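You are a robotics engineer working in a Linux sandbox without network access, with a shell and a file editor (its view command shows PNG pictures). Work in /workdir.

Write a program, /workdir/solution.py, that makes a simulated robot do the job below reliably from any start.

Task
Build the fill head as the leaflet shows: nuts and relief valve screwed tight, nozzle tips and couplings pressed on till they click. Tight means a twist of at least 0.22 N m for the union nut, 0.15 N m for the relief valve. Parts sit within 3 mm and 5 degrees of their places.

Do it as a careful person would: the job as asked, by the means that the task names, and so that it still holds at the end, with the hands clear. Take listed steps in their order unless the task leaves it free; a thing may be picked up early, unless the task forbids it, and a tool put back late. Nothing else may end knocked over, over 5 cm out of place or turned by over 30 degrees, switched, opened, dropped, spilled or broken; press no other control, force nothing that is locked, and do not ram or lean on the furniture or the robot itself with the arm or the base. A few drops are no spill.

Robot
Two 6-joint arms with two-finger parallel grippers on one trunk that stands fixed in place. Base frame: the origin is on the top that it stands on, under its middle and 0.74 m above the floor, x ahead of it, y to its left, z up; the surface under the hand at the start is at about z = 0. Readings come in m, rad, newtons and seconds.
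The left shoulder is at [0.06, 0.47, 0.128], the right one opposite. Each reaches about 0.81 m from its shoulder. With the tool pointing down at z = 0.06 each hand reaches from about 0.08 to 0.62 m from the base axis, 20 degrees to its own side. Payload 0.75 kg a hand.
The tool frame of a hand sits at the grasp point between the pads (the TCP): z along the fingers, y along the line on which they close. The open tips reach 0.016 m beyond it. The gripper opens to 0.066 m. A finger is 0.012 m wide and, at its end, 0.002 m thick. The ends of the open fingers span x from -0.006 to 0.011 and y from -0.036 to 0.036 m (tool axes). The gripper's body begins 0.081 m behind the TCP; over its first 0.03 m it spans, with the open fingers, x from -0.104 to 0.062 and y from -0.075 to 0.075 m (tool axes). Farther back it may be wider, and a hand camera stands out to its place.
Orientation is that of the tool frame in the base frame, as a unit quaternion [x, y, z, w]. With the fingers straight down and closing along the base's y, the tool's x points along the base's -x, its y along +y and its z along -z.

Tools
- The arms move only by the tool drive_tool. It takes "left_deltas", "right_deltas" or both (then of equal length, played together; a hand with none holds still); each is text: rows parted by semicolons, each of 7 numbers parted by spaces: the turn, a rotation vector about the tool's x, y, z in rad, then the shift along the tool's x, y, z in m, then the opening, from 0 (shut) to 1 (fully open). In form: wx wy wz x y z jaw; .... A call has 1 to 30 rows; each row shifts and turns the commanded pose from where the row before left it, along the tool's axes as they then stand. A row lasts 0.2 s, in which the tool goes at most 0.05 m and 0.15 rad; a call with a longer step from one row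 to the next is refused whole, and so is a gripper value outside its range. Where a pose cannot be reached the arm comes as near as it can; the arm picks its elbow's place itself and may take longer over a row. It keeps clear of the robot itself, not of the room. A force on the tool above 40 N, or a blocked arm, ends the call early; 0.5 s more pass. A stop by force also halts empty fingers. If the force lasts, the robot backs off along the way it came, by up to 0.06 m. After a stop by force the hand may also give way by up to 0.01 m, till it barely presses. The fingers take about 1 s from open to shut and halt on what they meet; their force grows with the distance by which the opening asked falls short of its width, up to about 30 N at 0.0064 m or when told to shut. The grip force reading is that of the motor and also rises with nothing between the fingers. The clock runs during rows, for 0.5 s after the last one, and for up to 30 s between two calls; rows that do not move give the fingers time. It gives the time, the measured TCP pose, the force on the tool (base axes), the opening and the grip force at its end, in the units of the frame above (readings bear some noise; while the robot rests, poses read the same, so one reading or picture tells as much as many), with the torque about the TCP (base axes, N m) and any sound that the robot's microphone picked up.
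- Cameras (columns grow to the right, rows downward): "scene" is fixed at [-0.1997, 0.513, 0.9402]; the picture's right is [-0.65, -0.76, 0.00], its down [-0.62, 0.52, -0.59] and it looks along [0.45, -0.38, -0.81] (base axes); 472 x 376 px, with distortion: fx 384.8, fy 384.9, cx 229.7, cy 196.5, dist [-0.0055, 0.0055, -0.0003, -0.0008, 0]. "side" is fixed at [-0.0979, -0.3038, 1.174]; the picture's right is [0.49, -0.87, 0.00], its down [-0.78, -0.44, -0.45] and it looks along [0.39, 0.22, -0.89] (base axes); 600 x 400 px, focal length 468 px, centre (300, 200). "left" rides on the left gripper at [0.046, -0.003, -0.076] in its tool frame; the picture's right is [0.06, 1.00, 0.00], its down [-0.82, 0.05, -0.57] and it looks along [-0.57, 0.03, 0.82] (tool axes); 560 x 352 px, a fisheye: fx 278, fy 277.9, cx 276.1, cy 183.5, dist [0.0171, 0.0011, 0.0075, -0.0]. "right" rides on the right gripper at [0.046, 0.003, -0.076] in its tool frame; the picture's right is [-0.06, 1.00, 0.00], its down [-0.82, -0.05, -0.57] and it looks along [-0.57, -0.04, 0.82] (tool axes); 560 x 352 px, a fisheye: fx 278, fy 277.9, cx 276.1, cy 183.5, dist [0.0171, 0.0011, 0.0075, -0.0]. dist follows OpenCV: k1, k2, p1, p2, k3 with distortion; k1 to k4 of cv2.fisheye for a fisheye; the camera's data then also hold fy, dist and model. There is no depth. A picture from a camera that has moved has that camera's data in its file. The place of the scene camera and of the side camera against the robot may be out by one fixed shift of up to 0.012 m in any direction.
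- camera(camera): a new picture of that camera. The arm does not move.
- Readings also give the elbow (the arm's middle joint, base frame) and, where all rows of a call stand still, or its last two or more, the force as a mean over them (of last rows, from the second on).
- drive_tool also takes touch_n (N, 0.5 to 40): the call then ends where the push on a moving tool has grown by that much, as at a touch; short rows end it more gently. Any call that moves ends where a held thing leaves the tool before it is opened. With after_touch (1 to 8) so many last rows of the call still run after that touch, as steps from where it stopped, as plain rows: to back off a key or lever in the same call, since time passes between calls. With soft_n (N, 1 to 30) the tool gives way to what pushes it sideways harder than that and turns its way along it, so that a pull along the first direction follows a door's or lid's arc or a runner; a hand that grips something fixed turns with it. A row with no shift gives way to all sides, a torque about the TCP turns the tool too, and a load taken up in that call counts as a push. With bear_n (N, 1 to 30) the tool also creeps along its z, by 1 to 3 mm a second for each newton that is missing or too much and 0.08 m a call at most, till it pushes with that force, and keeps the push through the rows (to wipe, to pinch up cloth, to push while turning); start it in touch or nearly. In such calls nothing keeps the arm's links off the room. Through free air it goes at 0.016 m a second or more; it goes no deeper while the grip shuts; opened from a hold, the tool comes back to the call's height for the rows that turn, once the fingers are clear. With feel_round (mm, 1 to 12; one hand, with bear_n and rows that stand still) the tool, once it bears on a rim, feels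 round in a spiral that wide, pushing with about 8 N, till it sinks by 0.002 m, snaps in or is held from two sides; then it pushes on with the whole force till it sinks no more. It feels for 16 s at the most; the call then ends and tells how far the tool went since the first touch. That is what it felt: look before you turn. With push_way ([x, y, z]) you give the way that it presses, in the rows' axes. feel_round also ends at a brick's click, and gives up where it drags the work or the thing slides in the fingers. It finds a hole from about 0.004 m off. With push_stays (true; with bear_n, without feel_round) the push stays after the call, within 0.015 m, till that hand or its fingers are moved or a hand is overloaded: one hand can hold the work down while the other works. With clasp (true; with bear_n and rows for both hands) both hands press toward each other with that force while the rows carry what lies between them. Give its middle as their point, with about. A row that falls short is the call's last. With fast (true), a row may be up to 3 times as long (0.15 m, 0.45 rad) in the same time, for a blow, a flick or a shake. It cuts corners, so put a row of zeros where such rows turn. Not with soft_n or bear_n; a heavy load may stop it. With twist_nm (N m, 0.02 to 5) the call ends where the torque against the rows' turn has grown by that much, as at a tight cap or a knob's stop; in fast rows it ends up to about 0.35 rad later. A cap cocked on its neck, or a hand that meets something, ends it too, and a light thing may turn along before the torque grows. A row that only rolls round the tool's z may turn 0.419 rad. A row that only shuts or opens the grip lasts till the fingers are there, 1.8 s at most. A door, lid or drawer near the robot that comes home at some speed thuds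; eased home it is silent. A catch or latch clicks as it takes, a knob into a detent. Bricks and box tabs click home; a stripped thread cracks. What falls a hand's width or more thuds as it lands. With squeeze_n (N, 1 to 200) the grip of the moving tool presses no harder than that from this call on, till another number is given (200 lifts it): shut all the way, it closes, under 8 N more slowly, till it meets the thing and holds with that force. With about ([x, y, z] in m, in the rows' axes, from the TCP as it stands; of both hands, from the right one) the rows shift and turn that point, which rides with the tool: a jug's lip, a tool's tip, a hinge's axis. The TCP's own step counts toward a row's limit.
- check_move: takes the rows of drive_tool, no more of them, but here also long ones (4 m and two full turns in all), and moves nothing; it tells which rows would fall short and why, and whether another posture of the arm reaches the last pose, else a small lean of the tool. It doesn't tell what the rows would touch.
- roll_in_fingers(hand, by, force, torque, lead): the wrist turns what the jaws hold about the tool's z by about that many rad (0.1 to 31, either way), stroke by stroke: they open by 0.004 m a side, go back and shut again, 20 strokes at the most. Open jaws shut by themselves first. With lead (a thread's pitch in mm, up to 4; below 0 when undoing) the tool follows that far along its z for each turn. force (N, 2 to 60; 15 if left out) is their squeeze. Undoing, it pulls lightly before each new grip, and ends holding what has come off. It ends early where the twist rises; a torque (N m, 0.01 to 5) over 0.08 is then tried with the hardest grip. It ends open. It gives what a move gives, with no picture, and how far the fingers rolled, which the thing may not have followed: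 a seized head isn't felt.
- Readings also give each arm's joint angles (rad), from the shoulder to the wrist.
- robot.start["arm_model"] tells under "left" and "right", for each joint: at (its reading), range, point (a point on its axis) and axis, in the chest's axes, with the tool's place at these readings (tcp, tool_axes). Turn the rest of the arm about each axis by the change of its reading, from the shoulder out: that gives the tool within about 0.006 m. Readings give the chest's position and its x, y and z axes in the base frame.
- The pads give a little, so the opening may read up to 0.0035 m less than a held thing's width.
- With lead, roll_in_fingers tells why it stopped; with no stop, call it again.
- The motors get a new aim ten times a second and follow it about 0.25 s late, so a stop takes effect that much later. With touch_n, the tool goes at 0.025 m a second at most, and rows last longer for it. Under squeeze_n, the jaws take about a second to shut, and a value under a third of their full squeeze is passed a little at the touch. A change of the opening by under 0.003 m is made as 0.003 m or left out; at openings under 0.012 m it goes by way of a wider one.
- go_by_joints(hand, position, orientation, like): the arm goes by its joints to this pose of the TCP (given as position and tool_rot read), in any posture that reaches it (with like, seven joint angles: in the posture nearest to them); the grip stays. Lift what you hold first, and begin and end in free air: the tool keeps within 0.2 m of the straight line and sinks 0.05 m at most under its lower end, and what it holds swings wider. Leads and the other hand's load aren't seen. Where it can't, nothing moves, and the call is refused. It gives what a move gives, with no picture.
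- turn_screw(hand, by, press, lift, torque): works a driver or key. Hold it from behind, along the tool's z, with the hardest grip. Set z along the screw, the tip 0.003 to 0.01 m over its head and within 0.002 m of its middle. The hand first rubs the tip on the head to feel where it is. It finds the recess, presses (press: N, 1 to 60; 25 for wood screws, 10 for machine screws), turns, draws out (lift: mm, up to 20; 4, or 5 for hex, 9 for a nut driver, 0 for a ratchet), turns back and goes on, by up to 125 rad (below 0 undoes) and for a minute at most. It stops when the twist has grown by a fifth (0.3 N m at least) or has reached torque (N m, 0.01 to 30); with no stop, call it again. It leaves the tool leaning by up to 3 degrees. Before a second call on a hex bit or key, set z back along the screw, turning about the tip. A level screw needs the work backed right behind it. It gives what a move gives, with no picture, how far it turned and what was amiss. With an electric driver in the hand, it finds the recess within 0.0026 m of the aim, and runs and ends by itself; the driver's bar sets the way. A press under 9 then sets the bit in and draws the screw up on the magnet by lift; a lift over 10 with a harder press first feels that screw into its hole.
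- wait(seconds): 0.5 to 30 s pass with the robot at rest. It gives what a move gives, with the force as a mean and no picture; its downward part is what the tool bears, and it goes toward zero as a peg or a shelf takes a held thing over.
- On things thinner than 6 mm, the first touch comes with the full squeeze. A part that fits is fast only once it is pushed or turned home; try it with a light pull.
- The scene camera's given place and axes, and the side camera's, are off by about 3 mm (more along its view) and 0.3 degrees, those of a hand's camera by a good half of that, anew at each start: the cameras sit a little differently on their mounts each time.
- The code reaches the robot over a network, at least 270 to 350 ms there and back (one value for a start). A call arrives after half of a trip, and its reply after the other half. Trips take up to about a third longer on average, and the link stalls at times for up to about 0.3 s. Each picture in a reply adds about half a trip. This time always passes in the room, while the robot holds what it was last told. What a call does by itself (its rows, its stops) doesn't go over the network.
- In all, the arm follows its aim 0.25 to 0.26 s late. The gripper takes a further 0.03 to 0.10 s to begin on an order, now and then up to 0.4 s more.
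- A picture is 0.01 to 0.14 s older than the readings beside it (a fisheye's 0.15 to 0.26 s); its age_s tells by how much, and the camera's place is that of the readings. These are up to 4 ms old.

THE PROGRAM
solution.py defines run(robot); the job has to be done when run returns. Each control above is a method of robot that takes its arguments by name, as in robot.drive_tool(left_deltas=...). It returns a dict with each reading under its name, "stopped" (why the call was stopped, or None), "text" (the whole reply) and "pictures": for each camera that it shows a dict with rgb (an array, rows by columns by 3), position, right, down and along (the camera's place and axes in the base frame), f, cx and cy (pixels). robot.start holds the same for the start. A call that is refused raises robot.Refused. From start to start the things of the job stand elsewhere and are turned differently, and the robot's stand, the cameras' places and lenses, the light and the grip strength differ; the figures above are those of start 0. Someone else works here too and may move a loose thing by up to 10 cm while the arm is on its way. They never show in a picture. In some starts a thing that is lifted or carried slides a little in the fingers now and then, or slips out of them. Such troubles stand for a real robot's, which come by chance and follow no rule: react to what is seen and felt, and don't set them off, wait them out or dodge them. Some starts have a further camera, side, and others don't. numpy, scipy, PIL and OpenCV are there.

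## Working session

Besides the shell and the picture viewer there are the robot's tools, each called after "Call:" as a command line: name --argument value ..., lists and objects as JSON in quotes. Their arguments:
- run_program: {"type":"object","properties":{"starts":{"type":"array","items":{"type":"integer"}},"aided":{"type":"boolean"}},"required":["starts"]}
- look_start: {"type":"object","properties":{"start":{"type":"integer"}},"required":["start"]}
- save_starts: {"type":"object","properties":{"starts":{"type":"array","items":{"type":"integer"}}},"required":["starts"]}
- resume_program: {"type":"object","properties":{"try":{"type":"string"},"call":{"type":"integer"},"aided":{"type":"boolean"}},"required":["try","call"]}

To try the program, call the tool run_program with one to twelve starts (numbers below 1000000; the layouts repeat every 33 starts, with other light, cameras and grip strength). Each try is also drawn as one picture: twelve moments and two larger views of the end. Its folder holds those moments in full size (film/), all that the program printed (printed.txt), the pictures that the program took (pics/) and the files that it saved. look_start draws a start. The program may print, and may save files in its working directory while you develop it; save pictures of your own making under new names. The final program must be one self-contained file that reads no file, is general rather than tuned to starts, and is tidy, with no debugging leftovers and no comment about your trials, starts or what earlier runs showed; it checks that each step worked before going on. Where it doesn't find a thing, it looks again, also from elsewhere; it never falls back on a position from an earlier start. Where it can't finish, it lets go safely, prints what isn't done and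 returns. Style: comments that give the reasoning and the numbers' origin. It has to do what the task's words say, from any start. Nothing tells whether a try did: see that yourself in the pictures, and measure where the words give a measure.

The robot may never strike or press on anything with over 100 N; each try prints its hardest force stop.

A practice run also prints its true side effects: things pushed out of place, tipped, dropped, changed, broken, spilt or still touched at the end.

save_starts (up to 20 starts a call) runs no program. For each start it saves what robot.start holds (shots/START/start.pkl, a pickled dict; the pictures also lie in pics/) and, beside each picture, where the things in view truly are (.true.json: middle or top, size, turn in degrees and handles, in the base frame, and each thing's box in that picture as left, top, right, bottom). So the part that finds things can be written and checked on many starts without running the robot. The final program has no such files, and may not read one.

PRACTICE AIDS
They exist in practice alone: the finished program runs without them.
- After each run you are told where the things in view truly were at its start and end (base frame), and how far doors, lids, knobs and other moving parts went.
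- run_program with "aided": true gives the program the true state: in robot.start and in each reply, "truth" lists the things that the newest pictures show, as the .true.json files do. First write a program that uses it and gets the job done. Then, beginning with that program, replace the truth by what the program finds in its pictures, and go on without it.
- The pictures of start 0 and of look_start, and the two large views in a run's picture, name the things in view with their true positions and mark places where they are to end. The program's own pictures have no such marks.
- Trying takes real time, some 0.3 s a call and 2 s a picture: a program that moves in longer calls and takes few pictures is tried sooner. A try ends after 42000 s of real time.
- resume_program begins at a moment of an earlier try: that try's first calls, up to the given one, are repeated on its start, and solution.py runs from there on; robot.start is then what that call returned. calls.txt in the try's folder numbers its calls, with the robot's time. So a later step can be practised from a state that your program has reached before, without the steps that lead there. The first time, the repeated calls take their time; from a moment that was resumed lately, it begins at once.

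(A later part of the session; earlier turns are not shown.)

```bash
cd /workdir && cat src/50_cell.py
```

```text
# --------------------------------------------------------------------------
# The work cell: what stands where, and looking at it.
# --------------------------------------------------------------------------

# The line of sight (tool axes) through the middle of the picture's part above the fingers.
SIGHT = unit(np.array([-0.3, 0, 0.95]))
# The tallest loose things, the tubes in their rack, stay below this.
UNSEEN_HEIGHT = 135 * MM
# A thing is there if it shows with this clarity; the bare table gives about half of it.
CLEAR = 0.3


def table_tint(view):
    """The tint of the bare table, which fills most of a picture taken from high up."""
    tint = view.tint()[(view.free > 0) & (view.rgb[..., 1] > 40)]
    tint = tint[tint[:, 1] > -0.1]
    return np.median(tint[tint[:, 0] > np.percentile(tint[:, 0], 90) - 0.1], 0)


class Cell:
    def __init__(self, robot):
        self.robot = robot
        self.arms = [Arm(robot, "left"), Arm(robot, "right")]
        self.manifold = None
        self.plate, self.parts, self.rack, self.seats = [], [], [], leaflet_steps()
        self.gone = []      # parts that turned out not to be where they were thought to be
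        # Until the table has been surveyed, tubes may stand anywhere and the leaflet anywhere behind.
        self.floor, self.rng = UNSEEN_HEIGHT, np.random.default_rng(0)
        self.leaflet = [Body(Box((0, -550, 0), (10, 550, 270)), frame(at=0.5 * X))]

    def bodies(self, without=()):
        stand = [Body(shape, frame(at=(arm.shoulder + arm.state[arm.BASE]) * [1, 1, 0]))
                 for arm in self.arms for shape in (ARM_BASE, BASE_BOX)]
        return [b for b in [Body(POLE, frame())] + stand + self.plate + self.rack + self.leaflet + self.parts
                if b not in without]

    def other(self, arm):
        return self.arms[arm is self.arms[0]]

    def space(self, arm, without=()):
        upper, fore, _, tool = self.other(arm).links(self.other(arm).q)
        limbs = [Body(shape, pose) for shape, pose in zip(LIMBS, (upper, fore, tool))]
        return Space(self.bodies([arm.held, *without]) + limbs, self.floor)

    def travel(self, arm, goal):
        arm.above = None
        load = arm.held and Hull(apply(arm.grip, arm.held.shape.skin))
        path = self.space(arm).route(arm, goal, max(arm.width, arm.jaw * FULL_OPENING), load, self.rng)
        if not arm.follow(path):
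            raise Trouble("stopped on the way: " + arm.reply["stopped"])

    def viewpoint(self, arm, target, azimuth, tilt, distance):
        """The joints at which the hand camera has the target in the free part of its picture."""
        turn = tool_turn(azimuth, tilt)
        return arm.joints_for(frame(turn, target - turn @ (distance * SIGHT + arm.given_mount[:3, 3])), False)

    # ---- the manifold, and the arms' errors

    def find_manifold(self, view):
        """Its place in a plan of the picture: a grey rectangle of its size with table beside it."""
        step = 4 * MM
        x, y = np.meshgrid(np.arange(0.1, 0.48, step), np.arange(-0.45, 0.45, step), indexing="ij")
        uv = view.pixels(np.stack([x, y, 0 * x + PLATE_TOP], -1))
        grey = sample(view.foreign().astype(np.float32), uv) * (sample(view.rgb, uv)[..., 0] > 55)
        vote = ((2 * grey - 1) * view.shows(uv)).astype(np.float32)
        size = np.round((PLATE.high - PLATE.low)[1::-1] / step).astype(int)
        inner, outer = (cv2.boxFilter(vote, -1, tuple(size + k), normalize=False) for k in (0, 12))
        score = (2 * inner - outer) / size.prod()
        best = np.unravel_index(score.argmax(), score.shape)
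        return frame(at=(x[best], y[best], 0)) if score[best] > 0.85 else None

    def landmarks(self, arm):
        """The edges of the manifold and of the tubes that stand in it, as far as nothing hides them."""
        if arm.held:
            arm.held.pose = arm.tool() @ arm.grip
        near = [b for b in self.bodies(self.plate[:6] + self.leaflet) if norm(b.pose[:2, 3] - self.manifold[:2, 3]) < 0.3]
        sources = [unhidden(manifold_edges, self.manifold, near)]
        for seat in self.seats:
            if seat.kind is TUBE and seat.part:
                sources.append(unhidden(lambda eye, at=seat.place: moved_edges(frame(at=at), TUBE.edges(eye - at)[::2]),
                                        self.manifold, [body for body in near if body is not seat.part] + self.plate[:1]))
        return lambda eye: np.vstack([source(eye) for source in sources])

    def sight_manifold(self, arm, view=None):
        """Take a picture and correct the arm's model by where the manifold shows in it."""
        view = view or arm.look()
        sensitivity = arm.sensitivity(self.manifold)
        covariance = sensitivity @ arm.covariance @ sensitivity.T + spread(*[3e-4] * 3, *[0.1 * MM] * 3)
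        fit = Fit(view, invert(view.pose) @ self.manifold, covariance, self.landmarks(arm))
        view.fixed = fit.matched >= 25 and fit.share > 0.6 and fit.surprise() < 5
        if view.fixed:
            arm.learn(sensitivity, fit)
            view.pose, view.mount = arm.tool() @ arm.mount(), arm.mount()
        return view

    def sight_loose(self, arm, part, shift):
        """Find a part near where it is thought to rest. Its known height also corrects the arm's model."""
        view = self.sight_manifold(arm)
        near = [body for body in self.bodies([part]) if body.distance(part.middle()[None])[0] < 0.12]

        def fit_of(guess):
            sensitivity = arm.sensitivity(guess.pose)
            covariance = sensitivity @ arm.covariance @ sensitivity.T + guess.doubt(shift)
            return Fit(view, invert(view.pose) @ guess.pose, covariance, unhidden(guess.edges, guess.pose, near))

        # Only from close by does the wide hole of a nut or a tip tell its foot from its top for sure.
        kind, fit = part.shape, fit_of(part)
        rivals = [part.turned_over()] if kind in (NUT, TIP) else []
        if fit.quality < 0.55:
            rivals += [Part(kind, kind.resting(*attitude, part.middle())) for attitude in kind.attitudes(12)]
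        rival = max(map(fit_of, rivals), key=lambda each: each.quality, default=fit)
        if rival.matched >= 20 and rival.quality > max(fit.quality + 0.15, 0.55):
            part.pose = view.pose @ rival.pose
            raise Trouble("the " + kind.name + " lies another way round")
        if fit.matched < 10 or max(fit.quality, fit.share - 0.1) < CLEAR:
            part.state = "lost"
            raise Trouble("the " + kind.name + " is not where it was")
        arm.learn(arm.sensitivity(part.pose), fit)
        part.pose = arm.tool() @ arm.mount() @ fit.pose

    def place_manifold(self, pose):
        self.manifold = pose
        pieces = [(PLATE, 0 * Z), (BRACKETS, 0 * Z), *((PORT, place) for place in PORT_PLACES),
                  (POST, BEER_PLACE), (STUD, STUD_PLACE), (POST, GAS_PLACE)]
        self.plate = [Body(shape, shifted(pose, place)) for shape, place in pieces]

    def calibrate(self, arm):
        """Look at the manifold from high up in postures that differ as much as they can."""
        rng, space, first = self.rng, self.space(arm), self.manifold is None
        if first:
            # The manifold is put where the first picture has it; the base's place takes up the error.
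            arm.covariance[arm.BASE, arm.BASE] += spread(0.03, 0.03, 0)
        postures = []
        while len(postures) < 60:
            target = (0.3 * X if first else self.manifold[:3, 3]) + [0, rng.uniform(-0.05, 0.15) * arm.sign, PLATE_TOP]
            q = self.viewpoint(arm, target, rng.uniform(-np.pi, np.pi), rng.uniform(-0.7, 0.7), rng.uniform(0.2, 0.34))
            if q is not None and abs(q[5]) < 2.2 and abs(q[3]) < 1.3 and space.gaps(arm, q, FULL_OPENING).min() >= space.FAR:
                postures.append(q)
        postures.sort(key=lambda q: -(arm.forward(q) @ arm.given_mount)[2, 3] + 0.3 * arm.forward(q)[2, 2])
        done, tints, mounted = [], [], False
        while len(done) < 7:
            if len(postures) < 44:
                raise Trouble("the " + arm.side + " hand's camera doesn't make out the manifold")
            q = postures.pop(0)
            self.travel(arm, q)
            view = arm.look()
            mounted = mounted or arm.learn_mount(view)
            tints.append(table_tint(view))
            arm.table_tint = view.table_tint = np.median(tints, 0)
            if self.manifold is None and (pose := self.find_manifold(view)) is not None:
                self.place_manifold(pose)
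            if self.manifold is not None and self.sight_manifold(arm, view).fixed:
                done.append(q)
                postures.sort(key=lambda p: -norm((p - np.array(done)) * [2, 1, 1, 1, 1, 0.4]).min())
        # Put the room's origin back where the robot has its own, as well as the arms so far tell.
        calibrated = [arm] if first else self.arms
        error = np.mean([each.state[each.BASE] for each in calibrated], 0) * [1, 1, 0]
        for each in calibrated:
            each.state[each.BASE] -= error
        self.place_manifold(shifted(self.manifold, -error))

    def park(self, arm):
        q = arm.joints_for(frame(tool_turn(0.5 * arm.sign, 0), (0.3, 0.6 * arm.sign, 0.27)))
        if abs(q - arm.q).max() > 0.1:
            self.travel(arm, q)

    # ---- the loose things

    def survey_postures(self, arm, scatter):
        """High over the arm's half of the table, with the camera turned all ways."""
        stations, space = [(0.24, 0.20), (0.38, 0.16), (0.42, 0.36), (0.41, 0.56), (0.28, 0.62), (0.28, 0.40)], self.space(arm)
        for k, (x, y) in enumerate(stations):
            at = np.array([x, y * arm.sign, 0.23]) + scatter * self.rng.uniform(-1, 1, 3) * [0.05, 0.1, 0]
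            for roll in np.array([-2.1, 0, 2.1])[::(-1) ** k] + scatter * self.rng.uniform(-0.7, 0.7):
                for tilt in (-0.15, 0, 0.15):
                    q = arm.joints_for(frame(tool_turn(heading(at - arm.shoulder) + roll, tilt), at))
                    if q is not None and space.gaps(arm, q, FULL_OPENING).min() > 20 * MM:
                        yield q
                        break

    def missing(self):
        """The kinds of part of which fewer are known than the leaflet needs."""
        return list(Counter(seat.kind for seat in self.seats) - Counter(part.shape for part in self.parts))

    def survey(self):
        """Look the table over; while parts are missing, again from other places, and heeding fainter signs."""
        for arm in self.arms:
            self.park(arm)
        views, self.floor = [], UNSEEN_HEIGHT
        try:
            for attempt, least in enumerate((0.44, 0.37, CLEAR)):
                for arm in self.arms:
                    arm.jaw = 1.0
                    for q in self.survey_postures(arm, attempt > 0):
                        self.travel(arm, q)
                        views.append(self.sight_manifold(arm))
                    self.park(arm)
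                self.take_stock(views, least)
                if not self.missing():
                    break
        finally:
            self.floor = 0.0

    def take_stock(self, views, least):
        """Keep what is still seen in its place, and look for the rest where the table isn't bare."""
        self.rack = [rack for rack in self.rack if clarity(rack, views, self.bodies(), 1.5 * MM) > CLEAR]
        self.parts = [part for part in self.parts if part.state == "fitted"
                      or part.state == "loose" and clarity(part, views, self.bodies(), 1.5 * MM) > least]
        known = self.bodies(self.leaflet)
        plan, found = Plan(views, known), []
        # The rack is the narrowest thing that is wider than a bell.
        for blob in plan.blobs(55 * MM):
            pose, length, width = plan.rectangle(blob)
            if 0.39 < length < 0.48 and 0.5 < pose[0, 3] < 0.8 and width > 0.08:
                turn = rot_z((heading(pose[:3, 1]) + np.pi / 2) % np.pi - np.pi / 2)
                foot = frame(turn, pose[:3, 3] - turn[:, 0] * width / 2)
                self.leaflet = [Body(LEAFLET_FOOT, foot), Body(LEAFLET, foot @ frame(rot_y(LEAFLET_LEAN)))]
                plan.strike(pose, length, width)
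            elif abs(length - 0.195) < 0.02 and abs(width - 0.067) < 0.015 and plan.apart(blob):
                self.rack = [Rack(pose)]
                clarity(self.rack[0], views, known, 3 * MM)
                plan.strike(pose, length, width)
        for blob in plan.blobs(6 * MM):
            if plan.rectangle(blob)[1] < 0.13 and plan.apart(blob):
                found += identify(plan, blob, self.missing(), views, known)
        # Tubes stand in the rack or in ports; an empty port looks a little like a tube from above.
        holes = [(apply(rack.pose, place), 0) for rack, place in product(self.rack, RACK_PLACES)]
        holes += [(apply(self.manifold, seat.place), 0.1) for seat in self.seats if seat.kind is TUBE and not seat.part]
        for place, likeness in holes:
            tube = Part(TUBE, frame(at=place))
            found.append((clarity(tube, views, known + self.rack, 1 * MM) - likeness, tube))
        self.admit(found, views, 0.44)
        for kind in self.missing():
            for value, part in Rummage(plan, views, self.bodies(), self.plate[:2] + self.rack).find(kind):
                # What has misled once will look the same again.
                misled = sum(gone.shape is kind and norm(gone.middle() - part.middle()) < 20 * MM for gone in self.gone)
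                found.append((value - 0.05 * misled, part))
        self.admit(found, views, least)

    def admit(self, found, views, least):
        """Take in the clearest of these parts, as many as are missing; no two can be in one place."""
        for value, part in sorted(found, key=lambda each: -each[0]):
            vacant = (all(body.distance(part.middle()[None]) > 3 * MM for body in self.bodies())
                      and all(part.distance(other.middle()[None]) > 3 * MM for other in self.parts))
            reach = min(norm((part.middle() - arm.shoulder)[:2]) for arm in self.arms)
            if value > least and vacant and 0.12 < reach < 0.68 and part.middle()[0] > -0.05 and part.shape in self.missing():
                part.shade = shade_of(part, views)
                self.parts.append(part)
```

```bash
cd /workdir && cat src/60_hands.py src/70_job.py
```

```text
# --------------------------------------------------------------------------
# Taking parts up and setting them down.
# --------------------------------------------------------------------------

FULL_SQUEEZE = 200
# A free hand stays up to 5 mm above its aim. Aimed this far below, it bears with about 12 N.
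BEARING = 7.5 * MM


class Hands(Planner):
    def line(self, arm, start, end):
        """The joints along a straight move of the tool; None if some of it is out of reach."""
        move = to_twist(invert(start) @ end)
        count = 1 + int(norm(move[3:]) / (20 * MM) + norm(move[:3]) / 0.2)
        path = [arm.joints_for(start @ from_twist(move * (k + 1) / count)) for k in range(count)]
        return None if any(q is None for q in path) else path

    def glide(self, arm, end, step=12 * MM, **options):
        path = self.line(arm, arm.tool(arm.aim), end)
        if path is None:
            raise Trouble("out of the " + arm.side + " arm's reach")
        return arm.follow(path, step=step, **options)

    def go_to(self, arm, tool):
        q = arm.joints_for(tool)
        if q is None:
            raise Trouble("out of the " + arm.side + " arm's reach")
        self.park(self.other(arm))
        self.travel(arm, q)
        arm.above = tool

    def open_to(self, arm, opening):
        """Have the fingers open this wide before the next move, and whenever they have to back out."""
        arm.opening, arm.jaw = opening, opening / FULL_OPENING

    def back_out(self, arm):
        """Go straight up to the height from which the hand came down."""
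        if not arm.held and arm.width < arm.opening - 2 * MM:
            arm.set_jaw(arm.opening)
        if arm.above is not None:
            above, arm.above, tool = arm.above, None, arm.tool()
            straight = shifted(tool, max(above[2, 3] - tool[2, 3], 0) * Z)
            self.glide(arm, straight if self.line(arm, tool, straight) else above)

    def sight_held(self, arm, view, doubt=0.1):
        """Fit the held part in the picture: firm in the pads, sunk in them by its weight, or swung round.

        doubt is 1 for a new grip. A small part's distance and lean show only weakly, so a slip
        is believed only if it explains clearly more of the picture.
        """
        kind, carry = arm.held.shape, carry_over(invert(arm.grip) @ frame(at=PAD))
        fingers = [Body(hull, frame()) for hull in hand_hulls(round(arm.width / MM) + 2)[:2]]
        edges = unhidden(lambda eye: kind.edges(eye, kind is TUBE), arm.grip, fingers, 0.3 * MM)
        # Behind a tube's flange, a port's bright rim would be taken for it.
        mask = view.without(view.lit, view.cover([body.skin() for body in self.plate if body.shape is PORT and kind is TUBE]))
        play = spread(0.012, 0.02, 0.012, 1.2 * MM, 0.4 * MM, 1.2 * MM)
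        down = np.r_[0, 0, 0, arm.tool()[2, :3] * [8 * MM, 0, 8 * MM]]
        spreads = doubt ** 2 * play, play / 4 + np.outer(down, down), spread(0.01, 0.15, 0.01, 4 * MM, 0.3 * MM, 4 * MM)
        firm, sunk, swung = (Fit(view, invert(view.mount) @ arm.grip, carry @ each @ carry.T, edges, mask) for each in spreads)
        slid = swung if swung.quality > sunk.quality + 0.05 else sunk
        if slid.quality > firm.quality + 0.15 and slid.share > 0.4:
            arm.grip = view.mount @ slid.pose
        elif doubt == 1 and firm.share > 0.5:
            arm.grip = view.mount @ firm.pose

    def take(self, part, hold, rise):
        arm, kind, expected = hold.arm, part.shape, part.pose
        self.open_to(arm, hold.opening)
        self.go_to(arm, shifted(hold.tool, rise * Z))
        self.sight_loose(arm, part, 2.5 * MM)
        # The hand follows the part's shift and, if it lies on its side, its turn.
        waists = [apply(pose, kind.waist * Z) for pose in (expected, part.pose)]
        turn = (heading(part.pose[:3, 2]) - heading(expected[:3, 2])) * (abs(expected[2, 2]) < 0.9)
        tool = frame(rot_z(turn), waists[1]) @ frame(at=-waists[0]) @ hold.tool
        # Fingertips that bear on the table would jam as they shut: they stay over it, and ease off if they touch.
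        tool = shifted(tool, max(1.5 * MM - apply(tool, finger_corners(0, 1))[:, 2].min(), 0) * Z)
        self.glide(arm, shifted(tool, 4 * MM * Z))
        arm.home_in(shifted(tool, 4 * MM * Z), within=0.8 * MM)
        free = min(arm.thrust, 6)
        self.glide(arm, tool, free=False)
        if arm.thrust > free + 10:
            tool = shifted(tool, -arm.miss(tool)[2] * Z)
            self.glide(arm, tool, free=False)
        arm.set_jaw(0, squeeze_n=FULL_SQUEEZE)
        # The pads give by up to 3.5 mm. A part that is pinched askew may swing round to any width.
        if not (3 * MM if hold.style.share else hold.width - 4.5 * MM) < arm.width < hold.width + 1.5 * MM:
            part.state = "lost"
            raise Trouble("the fingers didn't close on the " + kind.name)
        arm.held, arm.style, part.state = part, hold.style, "held"
        arm.grip = invert(arm.tool()) @ tool @ hold.grip
        arm.grip[1, 3] = hold.grip[1, 3]
        self.glide(arm, shifted(tool, rise * Z))
        self.sight_held(arm, arm.look(), 1)

    def over(self, hold, height):
        """The tool's pose that has the held part at this height over where the hold was to put it."""
        grip = hold.arm.grip
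        swing = Rotation.align_vectors([grip[:3, 2]], [hold.grip[:3, 2]])[0].as_matrix()
        return shifted(hold.tool @ hold.grip, height * Z) @ invert(frame(swing @ hold.grip[:3, :3], grip[:3, 3]))

    def height(self, hold, q=None):
        """How far the held part's foot is over where the hold was to put it."""
        return (hold.arm.tool(q) @ hold.arm.grip - hold.tool @ hold.grip)[2, 3]

    def hover(self, hold, height, aside=0):
        """Bring the held part's foot right over its place, by the manifold in the hand's pictures."""
        arm = hold.arm
        self.glide(arm, shifted(self.over(hold, height), aside))
        for _ in range(3):
            self.sight_held(arm, self.sight_manifold(arm))
            tool = shifted(self.over(hold, height), aside)
            miss = norm(arm.miss(tool, arm.grip[:3, 3])[:2])
            arm.home_in(tool, arm.grip[:3, 3])
            if miss < 1.5 * MM:
                break

    def sink(self, hold, height, aside=0):
        """Go down step by step, till the part's foot is at this height or bears on something."""
        arm, top, free = hold.arm, self.height(hold), max(hold.arm.thrust, 3)
        while (now := self.height(hold)) > height + 1 * MM:
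            # Rims come near the start and the end of the way; between them it is quicker.
            stride = np.clip(min(top - now - 20 * MM, now - height - 20 * MM), 0, 25 * MM)
            aim = max(now - BEARING - stride, height - 0.5 * BEARING)
            if not self.glide(arm, shifted(self.over(hold, aim), aside), step=7 * MM, free=False):
                break
            # Pushed hard against a rim, a part would creep on by sliding between the pads.
            if now - self.height(hold) < (2.5 if arm.thrust > free + 11 else 0.7) * MM:
                break

    def gauge(self, arm, seat):
        """How high a part stands over its seat, by a picture from close by."""
        part, view = seat.part, self.sight_manifold(arm)
        pose = self.seat_pose(seat, self.seat_height(seat))
        near = [b for b in self.bodies([part, *self.plate]) if b.distance(part.middle()[None])[0] < 0.12]
        fit = Fit(view, invert(view.pose) @ pose, spread(0.02, 0.02, 0.01, 0.7 * MM, 0.7 * MM, 3 * MM),
                  unhidden(part.shape.edges, pose, near))
        # A tube that topples between the fingers stays on the same line in the picture, so more of it has to fit.
        if fit.share < (0.57 if seat.kind is TUBE else 0.4):
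            raise Trouble("the " + seat.name + " isn't seen on its seat")
        part.pose = view.pose @ fit.pose
        return self.seat_height(seat)

    def seat_height(self, seat):
        return (seat.part.pose - self.seat_pose(seat))[2, 3]

    def let_go(self, hold, state):
        arm, part = hold.arm, hold.arm.held
        part.pose, part.state, arm.held = arm.tool() @ arm.grip, state, None
        arm.opening = hold.opening
        arm.set_jaw(hold.opening)
        return part

    def lay_down(self, hold, station):
        arm = hold.arm
        self.go_to(arm, self.over(hold, station.rise))
        self.sight_held(arm, self.sight_manifold(arm))
        self.glide(arm, self.over(hold, 4 * MM))
        self.sink(hold, -1 * MM)
        part = self.let_go(hold, "loose")
        self.back_out(arm)
        part.pose = station.pose
        self.sight_loose(arm, part, 4 * MM)

    def insert(self, hold, station):
        """Bring the held part down on its seat, as far as it goes without force."""
        arm, seat = hold.arm, station.seat
        floor = (self.seat_pose(seat) - station.pose)[2, 3]
        self.go_to(arm, self.over(hold, station.rise))
        seat.brought = arm.held
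        # The chamfers catch a part from about 1.7 mm off; failing that, places round about are tried.
        for attempt, radius in enumerate([0] * 2 + [1.3 * MM] * 3 + [2.4 * MM] * 5):
            aside = rot_z(attempt * 2.4) @ X * radius
            self.hover(hold, floor + seat.entry + 5 * MM, aside)
            self.sink(hold, max(floor + seat.rest, 0), aside)
            # It is on if it has come down nearer to where it rests than to where it enters.
            if self.height(hold) < floor + seat.rest + np.clip((seat.entry - seat.rest) / 2, 3 * MM, 5 * MM):
                return
            # Bearing on the rim may have shifted it in the fingers.
            self.glide(arm, self.over(hold, floor + seat.entry + 5 * MM))
            self.sight_held(arm, arm.look(), 1)
        raise Trouble("the " + seat.name + " doesn't go on")

    def put_down(self, hold, station):
        """Leave the held part at a stop."""
        if not station.seat:
            return self.lay_down(hold, station)
        self.insert(hold, station)
        self.let_go(hold, "loose").pose = station.pose
        self.back_out(hold.arm)
# --------------------------------------------------------------------------
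# The job.
# --------------------------------------------------------------------------

class Job(Fitter):
    ATTEMPTS = 8

    def get_ready(self):
        for arm in self.arms:
            arm.synchronise()
        for arm in self.arms:
            self.park(self.other(arm))
            self.calibrate(arm)
        self.survey()

    def bring(self, seat):
        """Bring a part to the seat, planning anew wherever it has been set down on the way."""
        for _ in range(8):
            part, (_, start, take, goal, give) = self.next_leg(seat)
            try:
                self.take(part, take, start.rise)
                if goal.seat is seat:
                    return self.fit(give, goal)
                self.put_down(give, goal)
            except Trouble:
                self.failures[part.shape, take.arm, take.style] += 1
                raise
        raise Trouble("the " + seat.kind.name + " gets no nearer to its seat")

    def fit(self, hold, station):
        arm, seat = hold.arm, station.seat
        for each in self.arms:
            each.clicked = False
        self.insert(hold, station)
        if seat.pressed:
            self.push(arm, self.over(hold, 0), arm.grip[:3, 3])
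        seat.part = self.let_go(hold, "fitted")
        if seat.pressed:    # the pads may have slid down the part, and would hide it
            seat.part.pose = self.seat_pose(seat, seat.rest * (not self.clicked()))
            self.glide(arm, self.over(hold, 10 * MM))
        self.gauge(arm, seat)
        self.back_out(arm)

    def sits(self, seat, share):
        """Whether a part was gauged within this share of the task's 3 mm and 5 degrees."""
        return self.seat_height(seat) < share * 3 * MM and seat.part.pose[2, 2] > np.cos(share * np.radians(5))

    def make_fast(self, seat):
        """Do what the first push has left undone."""
        if not self.clicked() or self.seat_height(seat) > 1.5 * MM:
            self.press(seat)
        # Short of its click a part stands 2.5 mm high or more; if it is right down, the click went unheard.
        if not (self.clicked() or self.sits(seat, 0.3)):
            # It has jammed, where more force seldom helps, so it is taken off and put on anew.
            seat.part.state, seat.part = "loose", None
            self.bring(seat)
            if not self.clicked():
                raise Trouble("the " + seat.name + " doesn't click")
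        if not self.sits(seat, 0.5):
            self.straighten(seat)

    def step(self, seat):
        if not seat.part:
            self.bring(seat)
        if seat.twist:
            self.screw(seat)
        if seat.pressed:
            self.make_fast(seat)
        # The gauge is good to about 0.5 mm and 1 degree.
        if not self.sits(seat, 0.7):
            raise Trouble("the " + seat.name + " stands too high or askew")
        seat.part.pose, seat.done = self.seat_pose(seat), True

    def clear_hands(self):
        """Get both hands out of the work and empty, setting down what they hold."""
        for arm in self.arms:
            self.back_out(arm)
            if arm.held:
                style = arm.style if arm.style.share else Style(np.arctan2(arm.grip[0, 2], -arm.grip[2, 2]))
                stops = self.stops(arm.held, Space(self.bodies([arm.held])), [*arm.held.shape.rests, 0])
                stops = (stop for stop in stops if stop.hold(arm, style))
                # A place that has come to nothing is passed over the next time.
                stop = next(islice(stops, self.failures[arm.held], None), None)
                self.failures[arm.held] += 1
                if not stop:
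                    raise Trouble("no place to set the " + arm.held.shape.name + " down")
                self.put_down(stop.hold(arm, style), stop)

    def recover(self, seat):
        """Find out how things stand after a step has gone wrong."""
        self.clear_hands()
        self.gone += [part for part in self.parts if part.state == "lost"]
        self.parts = [part for part in self.parts if part.state != "lost"]
        if not (seat.brought and (seat.part or seat.kind in self.missing()) and self.inspect(seat)):
            seat.brought = None
            self.survey()

    def assemble(self):
        for seat in self.seats:
            for attempt in range(self.ATTEMPTS):
                try:
                    if attempt:
                        self.recover(seat)
                    self.step(seat)
                    break
                except Trouble as trouble:
                    print(f"{seat.name}: {trouble}")
            else:
                return

    def release(self, arm):
        """With no place to bring a part to, lower it where the hand is till it bears, and let go."""
        if arm.held:
            tool = arm.above = arm.tool()
            lowest = apply(tool @ arm.grip, arm.held.shape.skin)[:, 2].min()
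            hold = Hold(0, arm, arm.style, arm.grip, shifted(tool, -lowest * Z), arm.width, arm.width + 8 * MM)
            self.sink(hold, 0)
            self.let_go(hold, "lost")

    def finish(self):
        for attempt in range(4):
            try:
                for arm in self.arms if attempt > 1 else ():
                    self.release(arm)
                self.clear_hands()
                for arm in self.arms:
                    self.park(arm)
                return
            except Trouble as trouble:
                print(trouble)


def run(robot):
    job = Job(robot)
    try:
        job.get_ready()
        job.assemble()
    except (Trouble, robot.Refused) as trouble:
        print(trouble)
    job.finish()
    left = [seat.name for seat in job.seats if not seat.done]
    print("Not done: " + ", ".join(left) if left else "The fill head is complete.")
```

```bash
cd /workdir && cat off.py fv.py; cat x_dev.py | head -80
```

```text
# offline: restore a checkpoint without a robot
from dv import *
import lib,glob
class Dummy: n=0
ASKS=[]
def _allows(self,path): ASKS.append(1); return min(map(self.berth,path))>0.004
Arm.allows=_allows
def load(run,n=None):
    class U(pickle.Unpickler):
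        def persistent_load(self,k): return Dummy() if k=='ROBOT' else getattr(lib,k)
        def find_class(self,m,k): return getattr(lib,k) if m in('<run_path>','__main__') else super().find_class(m,k)
    f=sorted(glob.glob('runs/%s/ck_%s*'%(run,'' if n is None else '*'+n if isinstance(n,str) else '%04d'%n)))[-1 if n is None else 0]
    c=U(open(f,'rb')).load(); c.__class__=Job; c.__dict__.setdefault('failures',Counter()); c.__dict__.setdefault('gone',[]); return c
def views(run): return pickle.load(open('runs/%s/log.pkl'%run,'rb'))['log']
def lean_of(h): return '%d' % round(np.degrees(h.style.lean)) + ('/%d/%.1f' % (np.degrees(h.style.skew), h.style.share) if h.style.share else '')
def sh(c,st):
    t=time.time(); o=[]
    for arm in c.arms:
        o.append(arm.side[0]+': '+' '.join('%s(%.1f,az%d)'%(lean_of(h),h.cost,np.degrees(heading(h.tool[:3,2]+1e-3*-h.tool[:3,0]))) for l in sorted(STYLES) if (h:=st.hold(arm,l))))
    print('   ',*o,'%.1fs'%(time.time()-t))
def ws(way): return 'NONE' if not way else ' > '.join('%s%s(%.1f+%.1f)%s'%(l.take.arm.side[0],lean_of(l.take),l.take.cost,l.give.cost,'' if l is way[-1] else '@'+(l.goal.seat.name[-1] if l.goal.seat else '%.2f,%.2f'%tuple(l.goal.pose[:2,3]))) for l in way)
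def dry(c,show=lambda w:True):
    for seat in c.seats:
        if seat.done: continue
        t=time.time(); cand=c.candidates(seat); note=''
        if not cand: print('  ',seat.name,'no candidate'); continue
        for k in range(3):
            p,w=next(((p,w) for p in cand if (w:=c.way(p,seat))),(cand[0],None))
            if w: break
            try: b,leg=c.next_leg(seat)
            except Trouble: break
            note+=' CLEAR %s %s %s;'%(b.shape.name,np.round(b.middle()*1e3),ws([leg])); b.pose=leg.goal.pose
        if not w or note or show(w): print('  ',seat.name,note,np.round(p.middle()*1e3),ws(w),'%.1fs'%(time.time()-t))
        p.pose,p.state,seat.part=c.seat_pose(seat),'fitted',p
# fv.py RUN i j ...: views with the manifold model (green) and the held part (red)
from off import *
run=sys.argv[1]; L=views(run); c=load(run); ims=[]
for i in map(int,sys.argv[2:]):
    e=L[i]; v=mkview(e); k=1.5; im=cv2.resize(v.rgb.astype(np.uint8),None,fx=k,fy=k,interpolation=cv2.INTER_CUBIC)
    eye=apply(invert(c.manifold),v.pose[:3,3]); dots(im,v.pixels(apply(c.manifold,manifold_edges(eye)[:,:3])),(0,255,0),1,k)
    if e['kind']:
        K=next(x for x in (TUBE,NUT,BELL,TIP,VALVE,COUPLING) if x.name==e['kind']); P=v.pose@invert(v.mount)@e['grip']; dots(im,v.pixels(apply(P,K.edges(apply(invert(P),v.pose[:3,3]))[:,:3])),(255,0,0),1,k)
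    ims.append(im)
util.save('m',util.grid(ims,2))
import pickle, time, os, glob, traceback
np.set_printoptions(linewidth=200, suppress=True, precision=1)
LOG, MOVES, TR = [], [], open('trace.txt', 'w', buffering=1)
def tr(*a): print(*a, file=TR)
def keep(view, arm, tag, **more):
    LOG.append(dict(tag=tag, side=arm.side, file=os.path.abspath('views/%04d.png' % len(LOG)), pose=view.pose, mount=view.mount,
                    width=arm.width, focal=view.focal, centre=view.centre, bend=view.bend, q=arm.q, n=arm.robot.n, tint=getattr(arm, 'table_tint', None),
                    kind=arm.held and arm.held.shape.name, grip=getattr(arm, 'grip', None), fits=[], **more))
    os.makedirs('views', exist_ok=True); cv2.imwrite(LOG[-1]['file'], view.rgb.astype(np.uint8))
    view.entry = LOG[-1]; view.index = len(LOG) - 1
class Proxy:
    def __init__(self, robot, n=0): self.r, self.n, self.start, self.Refused = robot, n, robot.start, robot.Refused
    def __getattr__(self, name):
        f = getattr(self.r, name)
        def call(**k):
            self.n += 1
            return f(**k)
        return call
def checkpoint(cell, tag):
    cell.ck = 1
    names = {id(v): k for k, v in globals().items() if isinstance(v, (type, Turned, Box, Hull)) or type(v).__name__ == 'Kind'}
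    class P(pickle.Pickler):
        def persistent_id(self, o): return 'ROBOT' if isinstance(o, Proxy) else names.get(id(o))
    with open('ck_%04d_%s.pkl' % (cell.robot.n, tag.replace(' ', '_')), 'wb') as f: P(f).dump(cell)
    tr('=== checkpoint', cell.robot.n, tag)
def restore(robot, run, n):
    robot.n = n
    class U(pickle.Unpickler):
        def persistent_load(self, k): return robot if k == 'ROBOT' else globals()[k]
    c = U(open(glob.glob('/workdir/runs/%s/ck_%04d_*' % (run, n))[0], 'rb')).load()
    c.__class__ = globals().get('Job', Fitter)
    if not hasattr(c, 'seats'): c.seats = leaflet_steps()
    for s, new in zip(c.seats, leaflet_steps()): s.__dict__.update({k: v for k, v in new.__dict__.items() if k not in ('part', 'done', 'brought', 'clicked') or k not in s.__dict__})
    for a in c.arms:
        a.jaw_sent = a.jaw
        for k, v in dict(thrust=0, above=None, opening=FULL_OPENING, clicked=False, grip=None, style=Style(0)).items(): a.__dict__.setdefault(k, v)
    c.failures = Counter()
    for k, v in dict(gone=[], failures=Counter(), rng=np.random.default_rng(0)).items(): c.__dict__.setdefault(k, v)
    for p in c.parts: p.state = p.state.replace('racked', 'loose')
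    for s in c.seats: s.done = s.done or bool(s.part and 'ck' not in c.__dict__)
    return c
def dump(cell):
    pickle.dump(dict(log=LOG, manifold=cell.manifold, moves=MOVES), open('log.pkl', 'wb'))
def extra(r):
    return ' '.join(l for l in r['text'].split('\n') if not l.startswith(('t:', 'left_', 'right_', 'chest', 'left joints', 'right joints')))[:700]
_send = Arm.send
def _logged_send(self, commands, **k):
    q0, c0 = self.q, self.command; ok = None
    try: ok = _send(self, commands, **k)
    finally: _log_move(self, q0, c0, ok)
    return ok
def _log_move(self, q0, c0, ok):
    t = self.tool()[:3, 3]
    MOVES.append(dict(side=self.side, q0=q0, c0=c0, q=self.q, c=self.command, aim=self.aim, d=self.direction, n=self.robot.n, w=self.width, ok=ok))
    tr('  %d %.0fs %s' % (self.robot.n, self.reply['t'], self.side[0]), np.round(t * 1e3).astype(int), 'off', (t - self.tool(self.aim)[:3, 3]) * 1e3, 'w%.1f g%.0f F' % (self.width * 1e3, self.reply[self.side + '_grip_force']), np.round(self.reply.get(self.side + '_mean force', self.reply[self.side + '_force'])).astype(int), 'Mz %.2f' % self.reply[self.side + '_moment'][2], extra(self.reply))
Arm.send = _logged_send
_look = Arm.look
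def _logged_look(self):
    v = _look(self); keep(v, self, ''); return v
Arm.look = _logged_look
_fit = Fit.__init__
def _logged_fit(self, view, *a, **k):
    _fit(self, view, *a, **k)
    import sys; who = sys._getframe(1).f_code.co_qualname.replace('.<locals>.<genexpr>', '').split('.')[-1]
    if hasattr(view, 'entry'):
        view.entry['fits'].append((who, getattr(self, 'samples', None), self.guess, self.pose))
        if Fit.quiet is not None: return Fit.quiet.append(self)
        d = view.pose[:3, :3] @ (self.pose - self.guess)[:3]
        tr('    v%d %s n%d sh%.2f q%.2f' % (view.index, who, self.matched, self.share, self.quality), 'd', d[:, 3] * 1e3, 'ax', np.degrees(d[:, 2]))
Fit.__init__ = _logged_fit
_held = Hands.sight_held
def _logged_held(self, arm, view, *a):
    g = arm.grip.copy(); Fit.quiet = []; _held(self, arm, view, *a); f = Fit.quiet; Fit.quiet = None
    pad = apply(invert(g), PAD)
    tr('    v%d held n%d q%.2f/%.2f' % (view.index, f[0].matched, f[0].quality, f[1].quality), *(['pad', (apply(arm.grip, pad) - PAD) * 1e3, 'lean %.1f' % np.degrees(to_twist(arm.grip @ invert(g))[1])] if (g != arm.grip).any() else []), 'SLID' * int(f[1].quality > f[0].quality + 0.15))
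Hands.sight_held = _logged_held; Fit.quiet = None

_gauge = Hands.gauge
def _logged_gauge(self, arm, seat, *a):
    h = _gauge(self, arm, seat, *a); p = seat.part.pose
```

```bash
cd /workdir && cat src/65_fitting.py
```

```text
# --------------------------------------------------------------------------
# Screwing and pressing.
# --------------------------------------------------------------------------

# Spins about a seat: a stroke goes from first to last, and at entry the hand comes and goes.
Swing = namedtuple("Swing", "arm grip first last entry opening")


class Fitter(Hands):
    def turned(self, seat, grip, spin, height):
        """The tool's pose with this grip on a seat's part, at this spin and this height over the seat."""
        return self.seat_pose(seat, height) @ frame(rot_z(spin)) @ invert(grip)

    def swing(self, seat):
        """The longest clockwise stroke that a hand can make round a seat at ease.

        The palm would meet a tube's top, so a nut is gripped aslant, and the next tubes end the stroke.
        """
        kind, space, swings = seat.kind, Space(self.bodies([seat.part])), []
        opening, spins = kind.girth + 8 * MM, np.radians(np.arange(0, 720, 3))
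        for arm, lean in product(self.arms, [0] if kind is VALVE else np.radians([-52, -45, -37, -30, 45, 52])):
            # Straight over a part and on the tool's own axis, the roll joint alone turns it.
            grip = shifted(grip_for(kind, Style(lean))[0], -PAD * X * (lean == 0))

            def clear(spin, height):
                q = arm.joints_for(self.turned(seat, grip, spin, height), False)
                return q is not None and strain(q) < 2 and space.gaps(arm, q, opening).min() > 3.5 * MM

            free = np.tile([clear(spin, 0) and clear(spin, seat.rest) for spin in spins[:len(spins) // 2]], 2)
            labels, count = label(free)
            for run in (spins[labels == k + 1] for k in range(count)):
                inside_out = sorted(run, key=lambda spin: abs(spin - run.mean()))
                entry = next((spin for spin in inside_out
                              if all(clear(spin, h) for h in np.linspace(0, seat.entry + 10 * MM, 5))), None)
                if entry is not None:
                    worst = max(strain(arm.joints_for(self.turned(seat, grip, spin, 0), False)) for spin in run)
                    swings.append((np.ptp(run) / (1 + worst), Swing(arm, grip, run[-1], run[0], entry, opening)))
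        if not swings:
            raise Trouble("no hand can turn the " + seat.name)
        return max(swings, key=lambda each: each[0])[1]

    def stroke(self, seat, swing, end, height, shut, row=0.13, **options):
        """Swing the hand round the seat to this spin, gripping or open, by this angle a row. Gives the angle."""
        arm, middle = swing.arm, (swing.first + swing.last) / 2

        def spin():
            return middle + wrap(heading((arm.tool(arm.aim) @ swing.grip)[:3, 0]) - middle)

        start = spin()
        path = [arm.joints_for(self.turned(seat, swing.grip, each, height))
                for each in np.linspace(start, end, 2 + int(abs(end - start) / row))[1:]]
        arm.jaw = 0 if shut else swing.opening / FULL_OPENING
        arm.follow([q for q in path if q is not None], free=not shut, squeeze_n=FULL_SQUEEZE, **options)
        return start - spin()

    def screw(self, seat):
        """Turn the part stroke by stroke until it is down on its seat and resists with its twist and more."""
        swing = self.swing(seat)
        arm, height = swing.arm, seat.rest
        self.open_to(arm, swing.opening)
        self.go_to(arm, self.turned(seat, swing.grip, swing.entry, seat.entry + 10 * MM))
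        for level in (height + 15 * MM, height):
            self.sight_manifold(arm)
            self.glide(arm, self.turned(seat, swing.grip, swing.entry, level))
        turned, seen_at, met, tight = 0, -np.inf, False, False
        try:
            while not tight:
                self.stroke(seat, swing, swing.first, height, False)
                if turned - seen_at > 2 or met:
                    height, seen_at = np.clip(self.gauge(arm, seat), 0, seat.rest), turned
                # Both threads take three turns and a bit; five leave room for slipping.
                if turned > 5 * 2 * np.pi:
                    raise Trouble("the " + seat.name + " doesn't get tight")
                arm.home_in(self.turned(seat, swing.grip, swing.first, height), PAD, 1.5 * MM)
                # After a stop at speed the hand swings back and may loosen the part, so the last strokes creep.
                # They fit in one call, since each call counts the twist from its own start.
                end, row = (max(swing.last, swing.first - 0.65), 0.025) if met else (swing.last, 0.13)
                angle = self.stroke(seat, swing, end, height - 1 * MM, True, row, twist_nm=seat.twist + 0.04)
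                resisted = "torque" in (arm.reply["stopped"] or "")
                # A tight part stops such a stroke at once.
                turned, met, tight = turned + angle, met or resisted, met and resisted and angle < 0.4
            # The stop is only good to about 0.1 N m. For a margin the stroke goes on till the pads slip, at about 0.5 N m.
            self.stroke(seat, swing, end, height - 1 * MM, True, 0.05)
        finally:
            self.stroke(seat, swing, swing.entry, height, False)
        self.back_out(arm)

    def clicked(self):
        """Whether a click has been heard since a part was last brought to its seat."""
        return any(arm.clicked for arm in self.arms)

    def push(self, arm, home, point):
        """Press down with a point of the tool, harder and harder, till the part has clicked and is home.

        home is the tool's pose with the part seated. The joints are sent ahead by what they will
        give, so the push stays straight; it ends at the robot's own stop of 40 N.
        """
        enough, start, lasting = 42, arm.miss(home, point), np.zeros(2)
        for force in range(6, 43, 3):
            miss, q = arm.miss(home, point), arm.joints_for(shifted(arm.tool(), -1 * MM * Z))
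            if self.clicked():      # the click comes up to 3 mm short of home
                enough = min(enough, max(force + 3, 24))
            if force > enough or q is None or miss[2] > 3 * MM:
                break
            # A drift would cock the part. Shoulder and elbow stick under load, so it is undone by a force, not by a new aim.
            give, drift = arm.yielding(q, point), (miss - start)[:2]
            lasting = np.clip(lasting + 0.6 * drift, -6 * MM, 6 * MM)
            sideways = np.linalg.solve((give.T * STIFFNESS @ give)[:2, :2], drift + lasting)
            # A joint's friction acts against the load while the part sticks, and against the way down once it moves.
            arm.aim, arm.direction = q, (np.sign(q - arm.q) - np.sign(give[:, 2])) / 2
            if not arm.follow([q], free=False, load=give @ np.r_[sideways, -force]):
                break
        self.glide(arm, shifted(home, -arm.miss(home, point)[2] * Z), free=False)

    def best_hold(self, seat, rise, lean_cost=0):
        """The best hold on a seat's part from which the hand can rise this far; another one next time."""
        station = self.seat_station(seat, Space(self.bodies([seat.part])), rise)
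        holds = [hold for how in product(self.arms, STYLES) if (hold := station.hold(*how))]
        if not holds:
            raise Trouble("no hand can get at the " + seat.name)
        hold = min(holds, key=lambda hold: hold.cost + lean_cost * abs(hold.style.lean))
        self.failures[seat.kind, hold.arm, hold.style] += 0.2
        return hold

    def press(self, seat):
        """Press a part home with the fingertips on its shoulder, where they can't slide off it."""
        kind, tips = seat.kind, PAD + 6 * MM * Z
        hold = self.best_hold(seat, seat.rest + kind.length - kind.waist + 24 * MM, 10)
        arm, home = hold.arm, shifted(hold.tool, self.seat_pose(seat, kind.shoulder)[:3, 3] - apply(hold.tool, tips))
        near = shifted(home, (seat.rest + kind.length - kind.shoulder + 3 * MM) * Z)
        self.open_to(arm, 12 * MM)
        self.go_to(arm, shifted(near, 15 * MM * Z))
        for _ in range(2):
            self.sight_manifold(arm)
            self.glide(arm, near)
        arm.home_in(near, tips)
        self.glide(arm, shifted(home, seat.rest * Z), step=7 * MM, free=False)
        self.push(arm, home, tips)
        self.back_out(arm)
        if self.clicked():
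            seat.part.pose = self.seat_pose(seat)
        if not self.inspect(seat):
            raise Trouble("the " + seat.name + " has come off")

    def straighten(self, seat):
        """Grip a part that has clicked askew and push it again: the pads set it upright."""
        rise = seat.entry + 30 * MM
        hold = self.best_hold(seat, rise, 10)
        arm = hold.arm
        self.open_to(arm, hold.opening)
        self.go_to(arm, shifted(hold.tool, rise * Z))
        for height in (10 * MM, 3 * MM):
            self.sight_manifold(arm)
            self.glide(arm, shifted(hold.tool, height * Z))
        arm.home_in(shifted(hold.tool, 3 * MM * Z), PAD)
        self.glide(arm, hold.tool, free=False)
        arm.set_jaw(0, squeeze_n=FULL_SQUEEZE)
        self.push(arm, arm.tool(), PAD)
        arm.set_jaw(hold.opening)
        self.glide(arm, shifted(hold.tool, 10 * MM * Z))
        self.gauge(arm, seat)
        self.back_out(arm)

    def perched(self, seat, view):
        """A list of the part, if any, that this picture shows stuck on top of what it should go on."""
        covariance, fits = spread(0.15, 0.15, 0.01, 1.5 * MM, 1.5 * MM, 3 * MM), []
        # It hangs on the very top or on the shoulder below a tube's spigot.
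        for depth, tilt, azimuth in product((2 * MM, 12 * MM), (0.25, 0.55), np.arange(6) * np.pi / 3):
            pose = self.seat_pose(seat, max(seat.entry - depth, seat.rest)) @ frame(rot_z(azimuth) @ rot_y(tilt))
            fits.append(Fit(view, invert(view.pose) @ pose, covariance, seat.kind.edges))
        best = max(fits, key=lambda fit: fit.quality)
        pose = view.pose @ best.pose
        askew = pose[2, 2] < np.cos(0.15) or (pose - self.seat_pose(seat, seat.rest))[2, 3] > 20 * MM
        seen = best.matched >= 20 and best.quality > 0.55
        return [Part(seat.kind, pose, "loose", seat.brought.shade)] if askew and seen else []

    def inspect(self, seat):
        """Whether a look from close by shows a part on this seat."""
        rise = seat.entry + 30 * MM
        hold = self.best_hold(seat, rise)
        seat.part = seat.part or Part(seat.kind, self.seat_pose(seat, seat.rest), "fitted", seat.brought.shade)
        self.open_to(hold.arm, hold.opening)
        self.go_to(hold.arm, shifted(hold.tool, rise * Z))
        view = self.sight_manifold(hold.arm)
        self.glide(hold.arm, shifted(hold.tool, 10 * MM * Z))
        try:
            self.gauge(hold.arm, seat)
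        except Trouble:
            seat.part.state, seat.part = "lost", None
            self.parts += self.perched(seat, view) if seat.kind is not TUBE else []
        self.back_out(hold.arm)
        if seat.part and seat.part not in self.parts:
            self.parts.append(seat.part)
        return seat.part is not None
```

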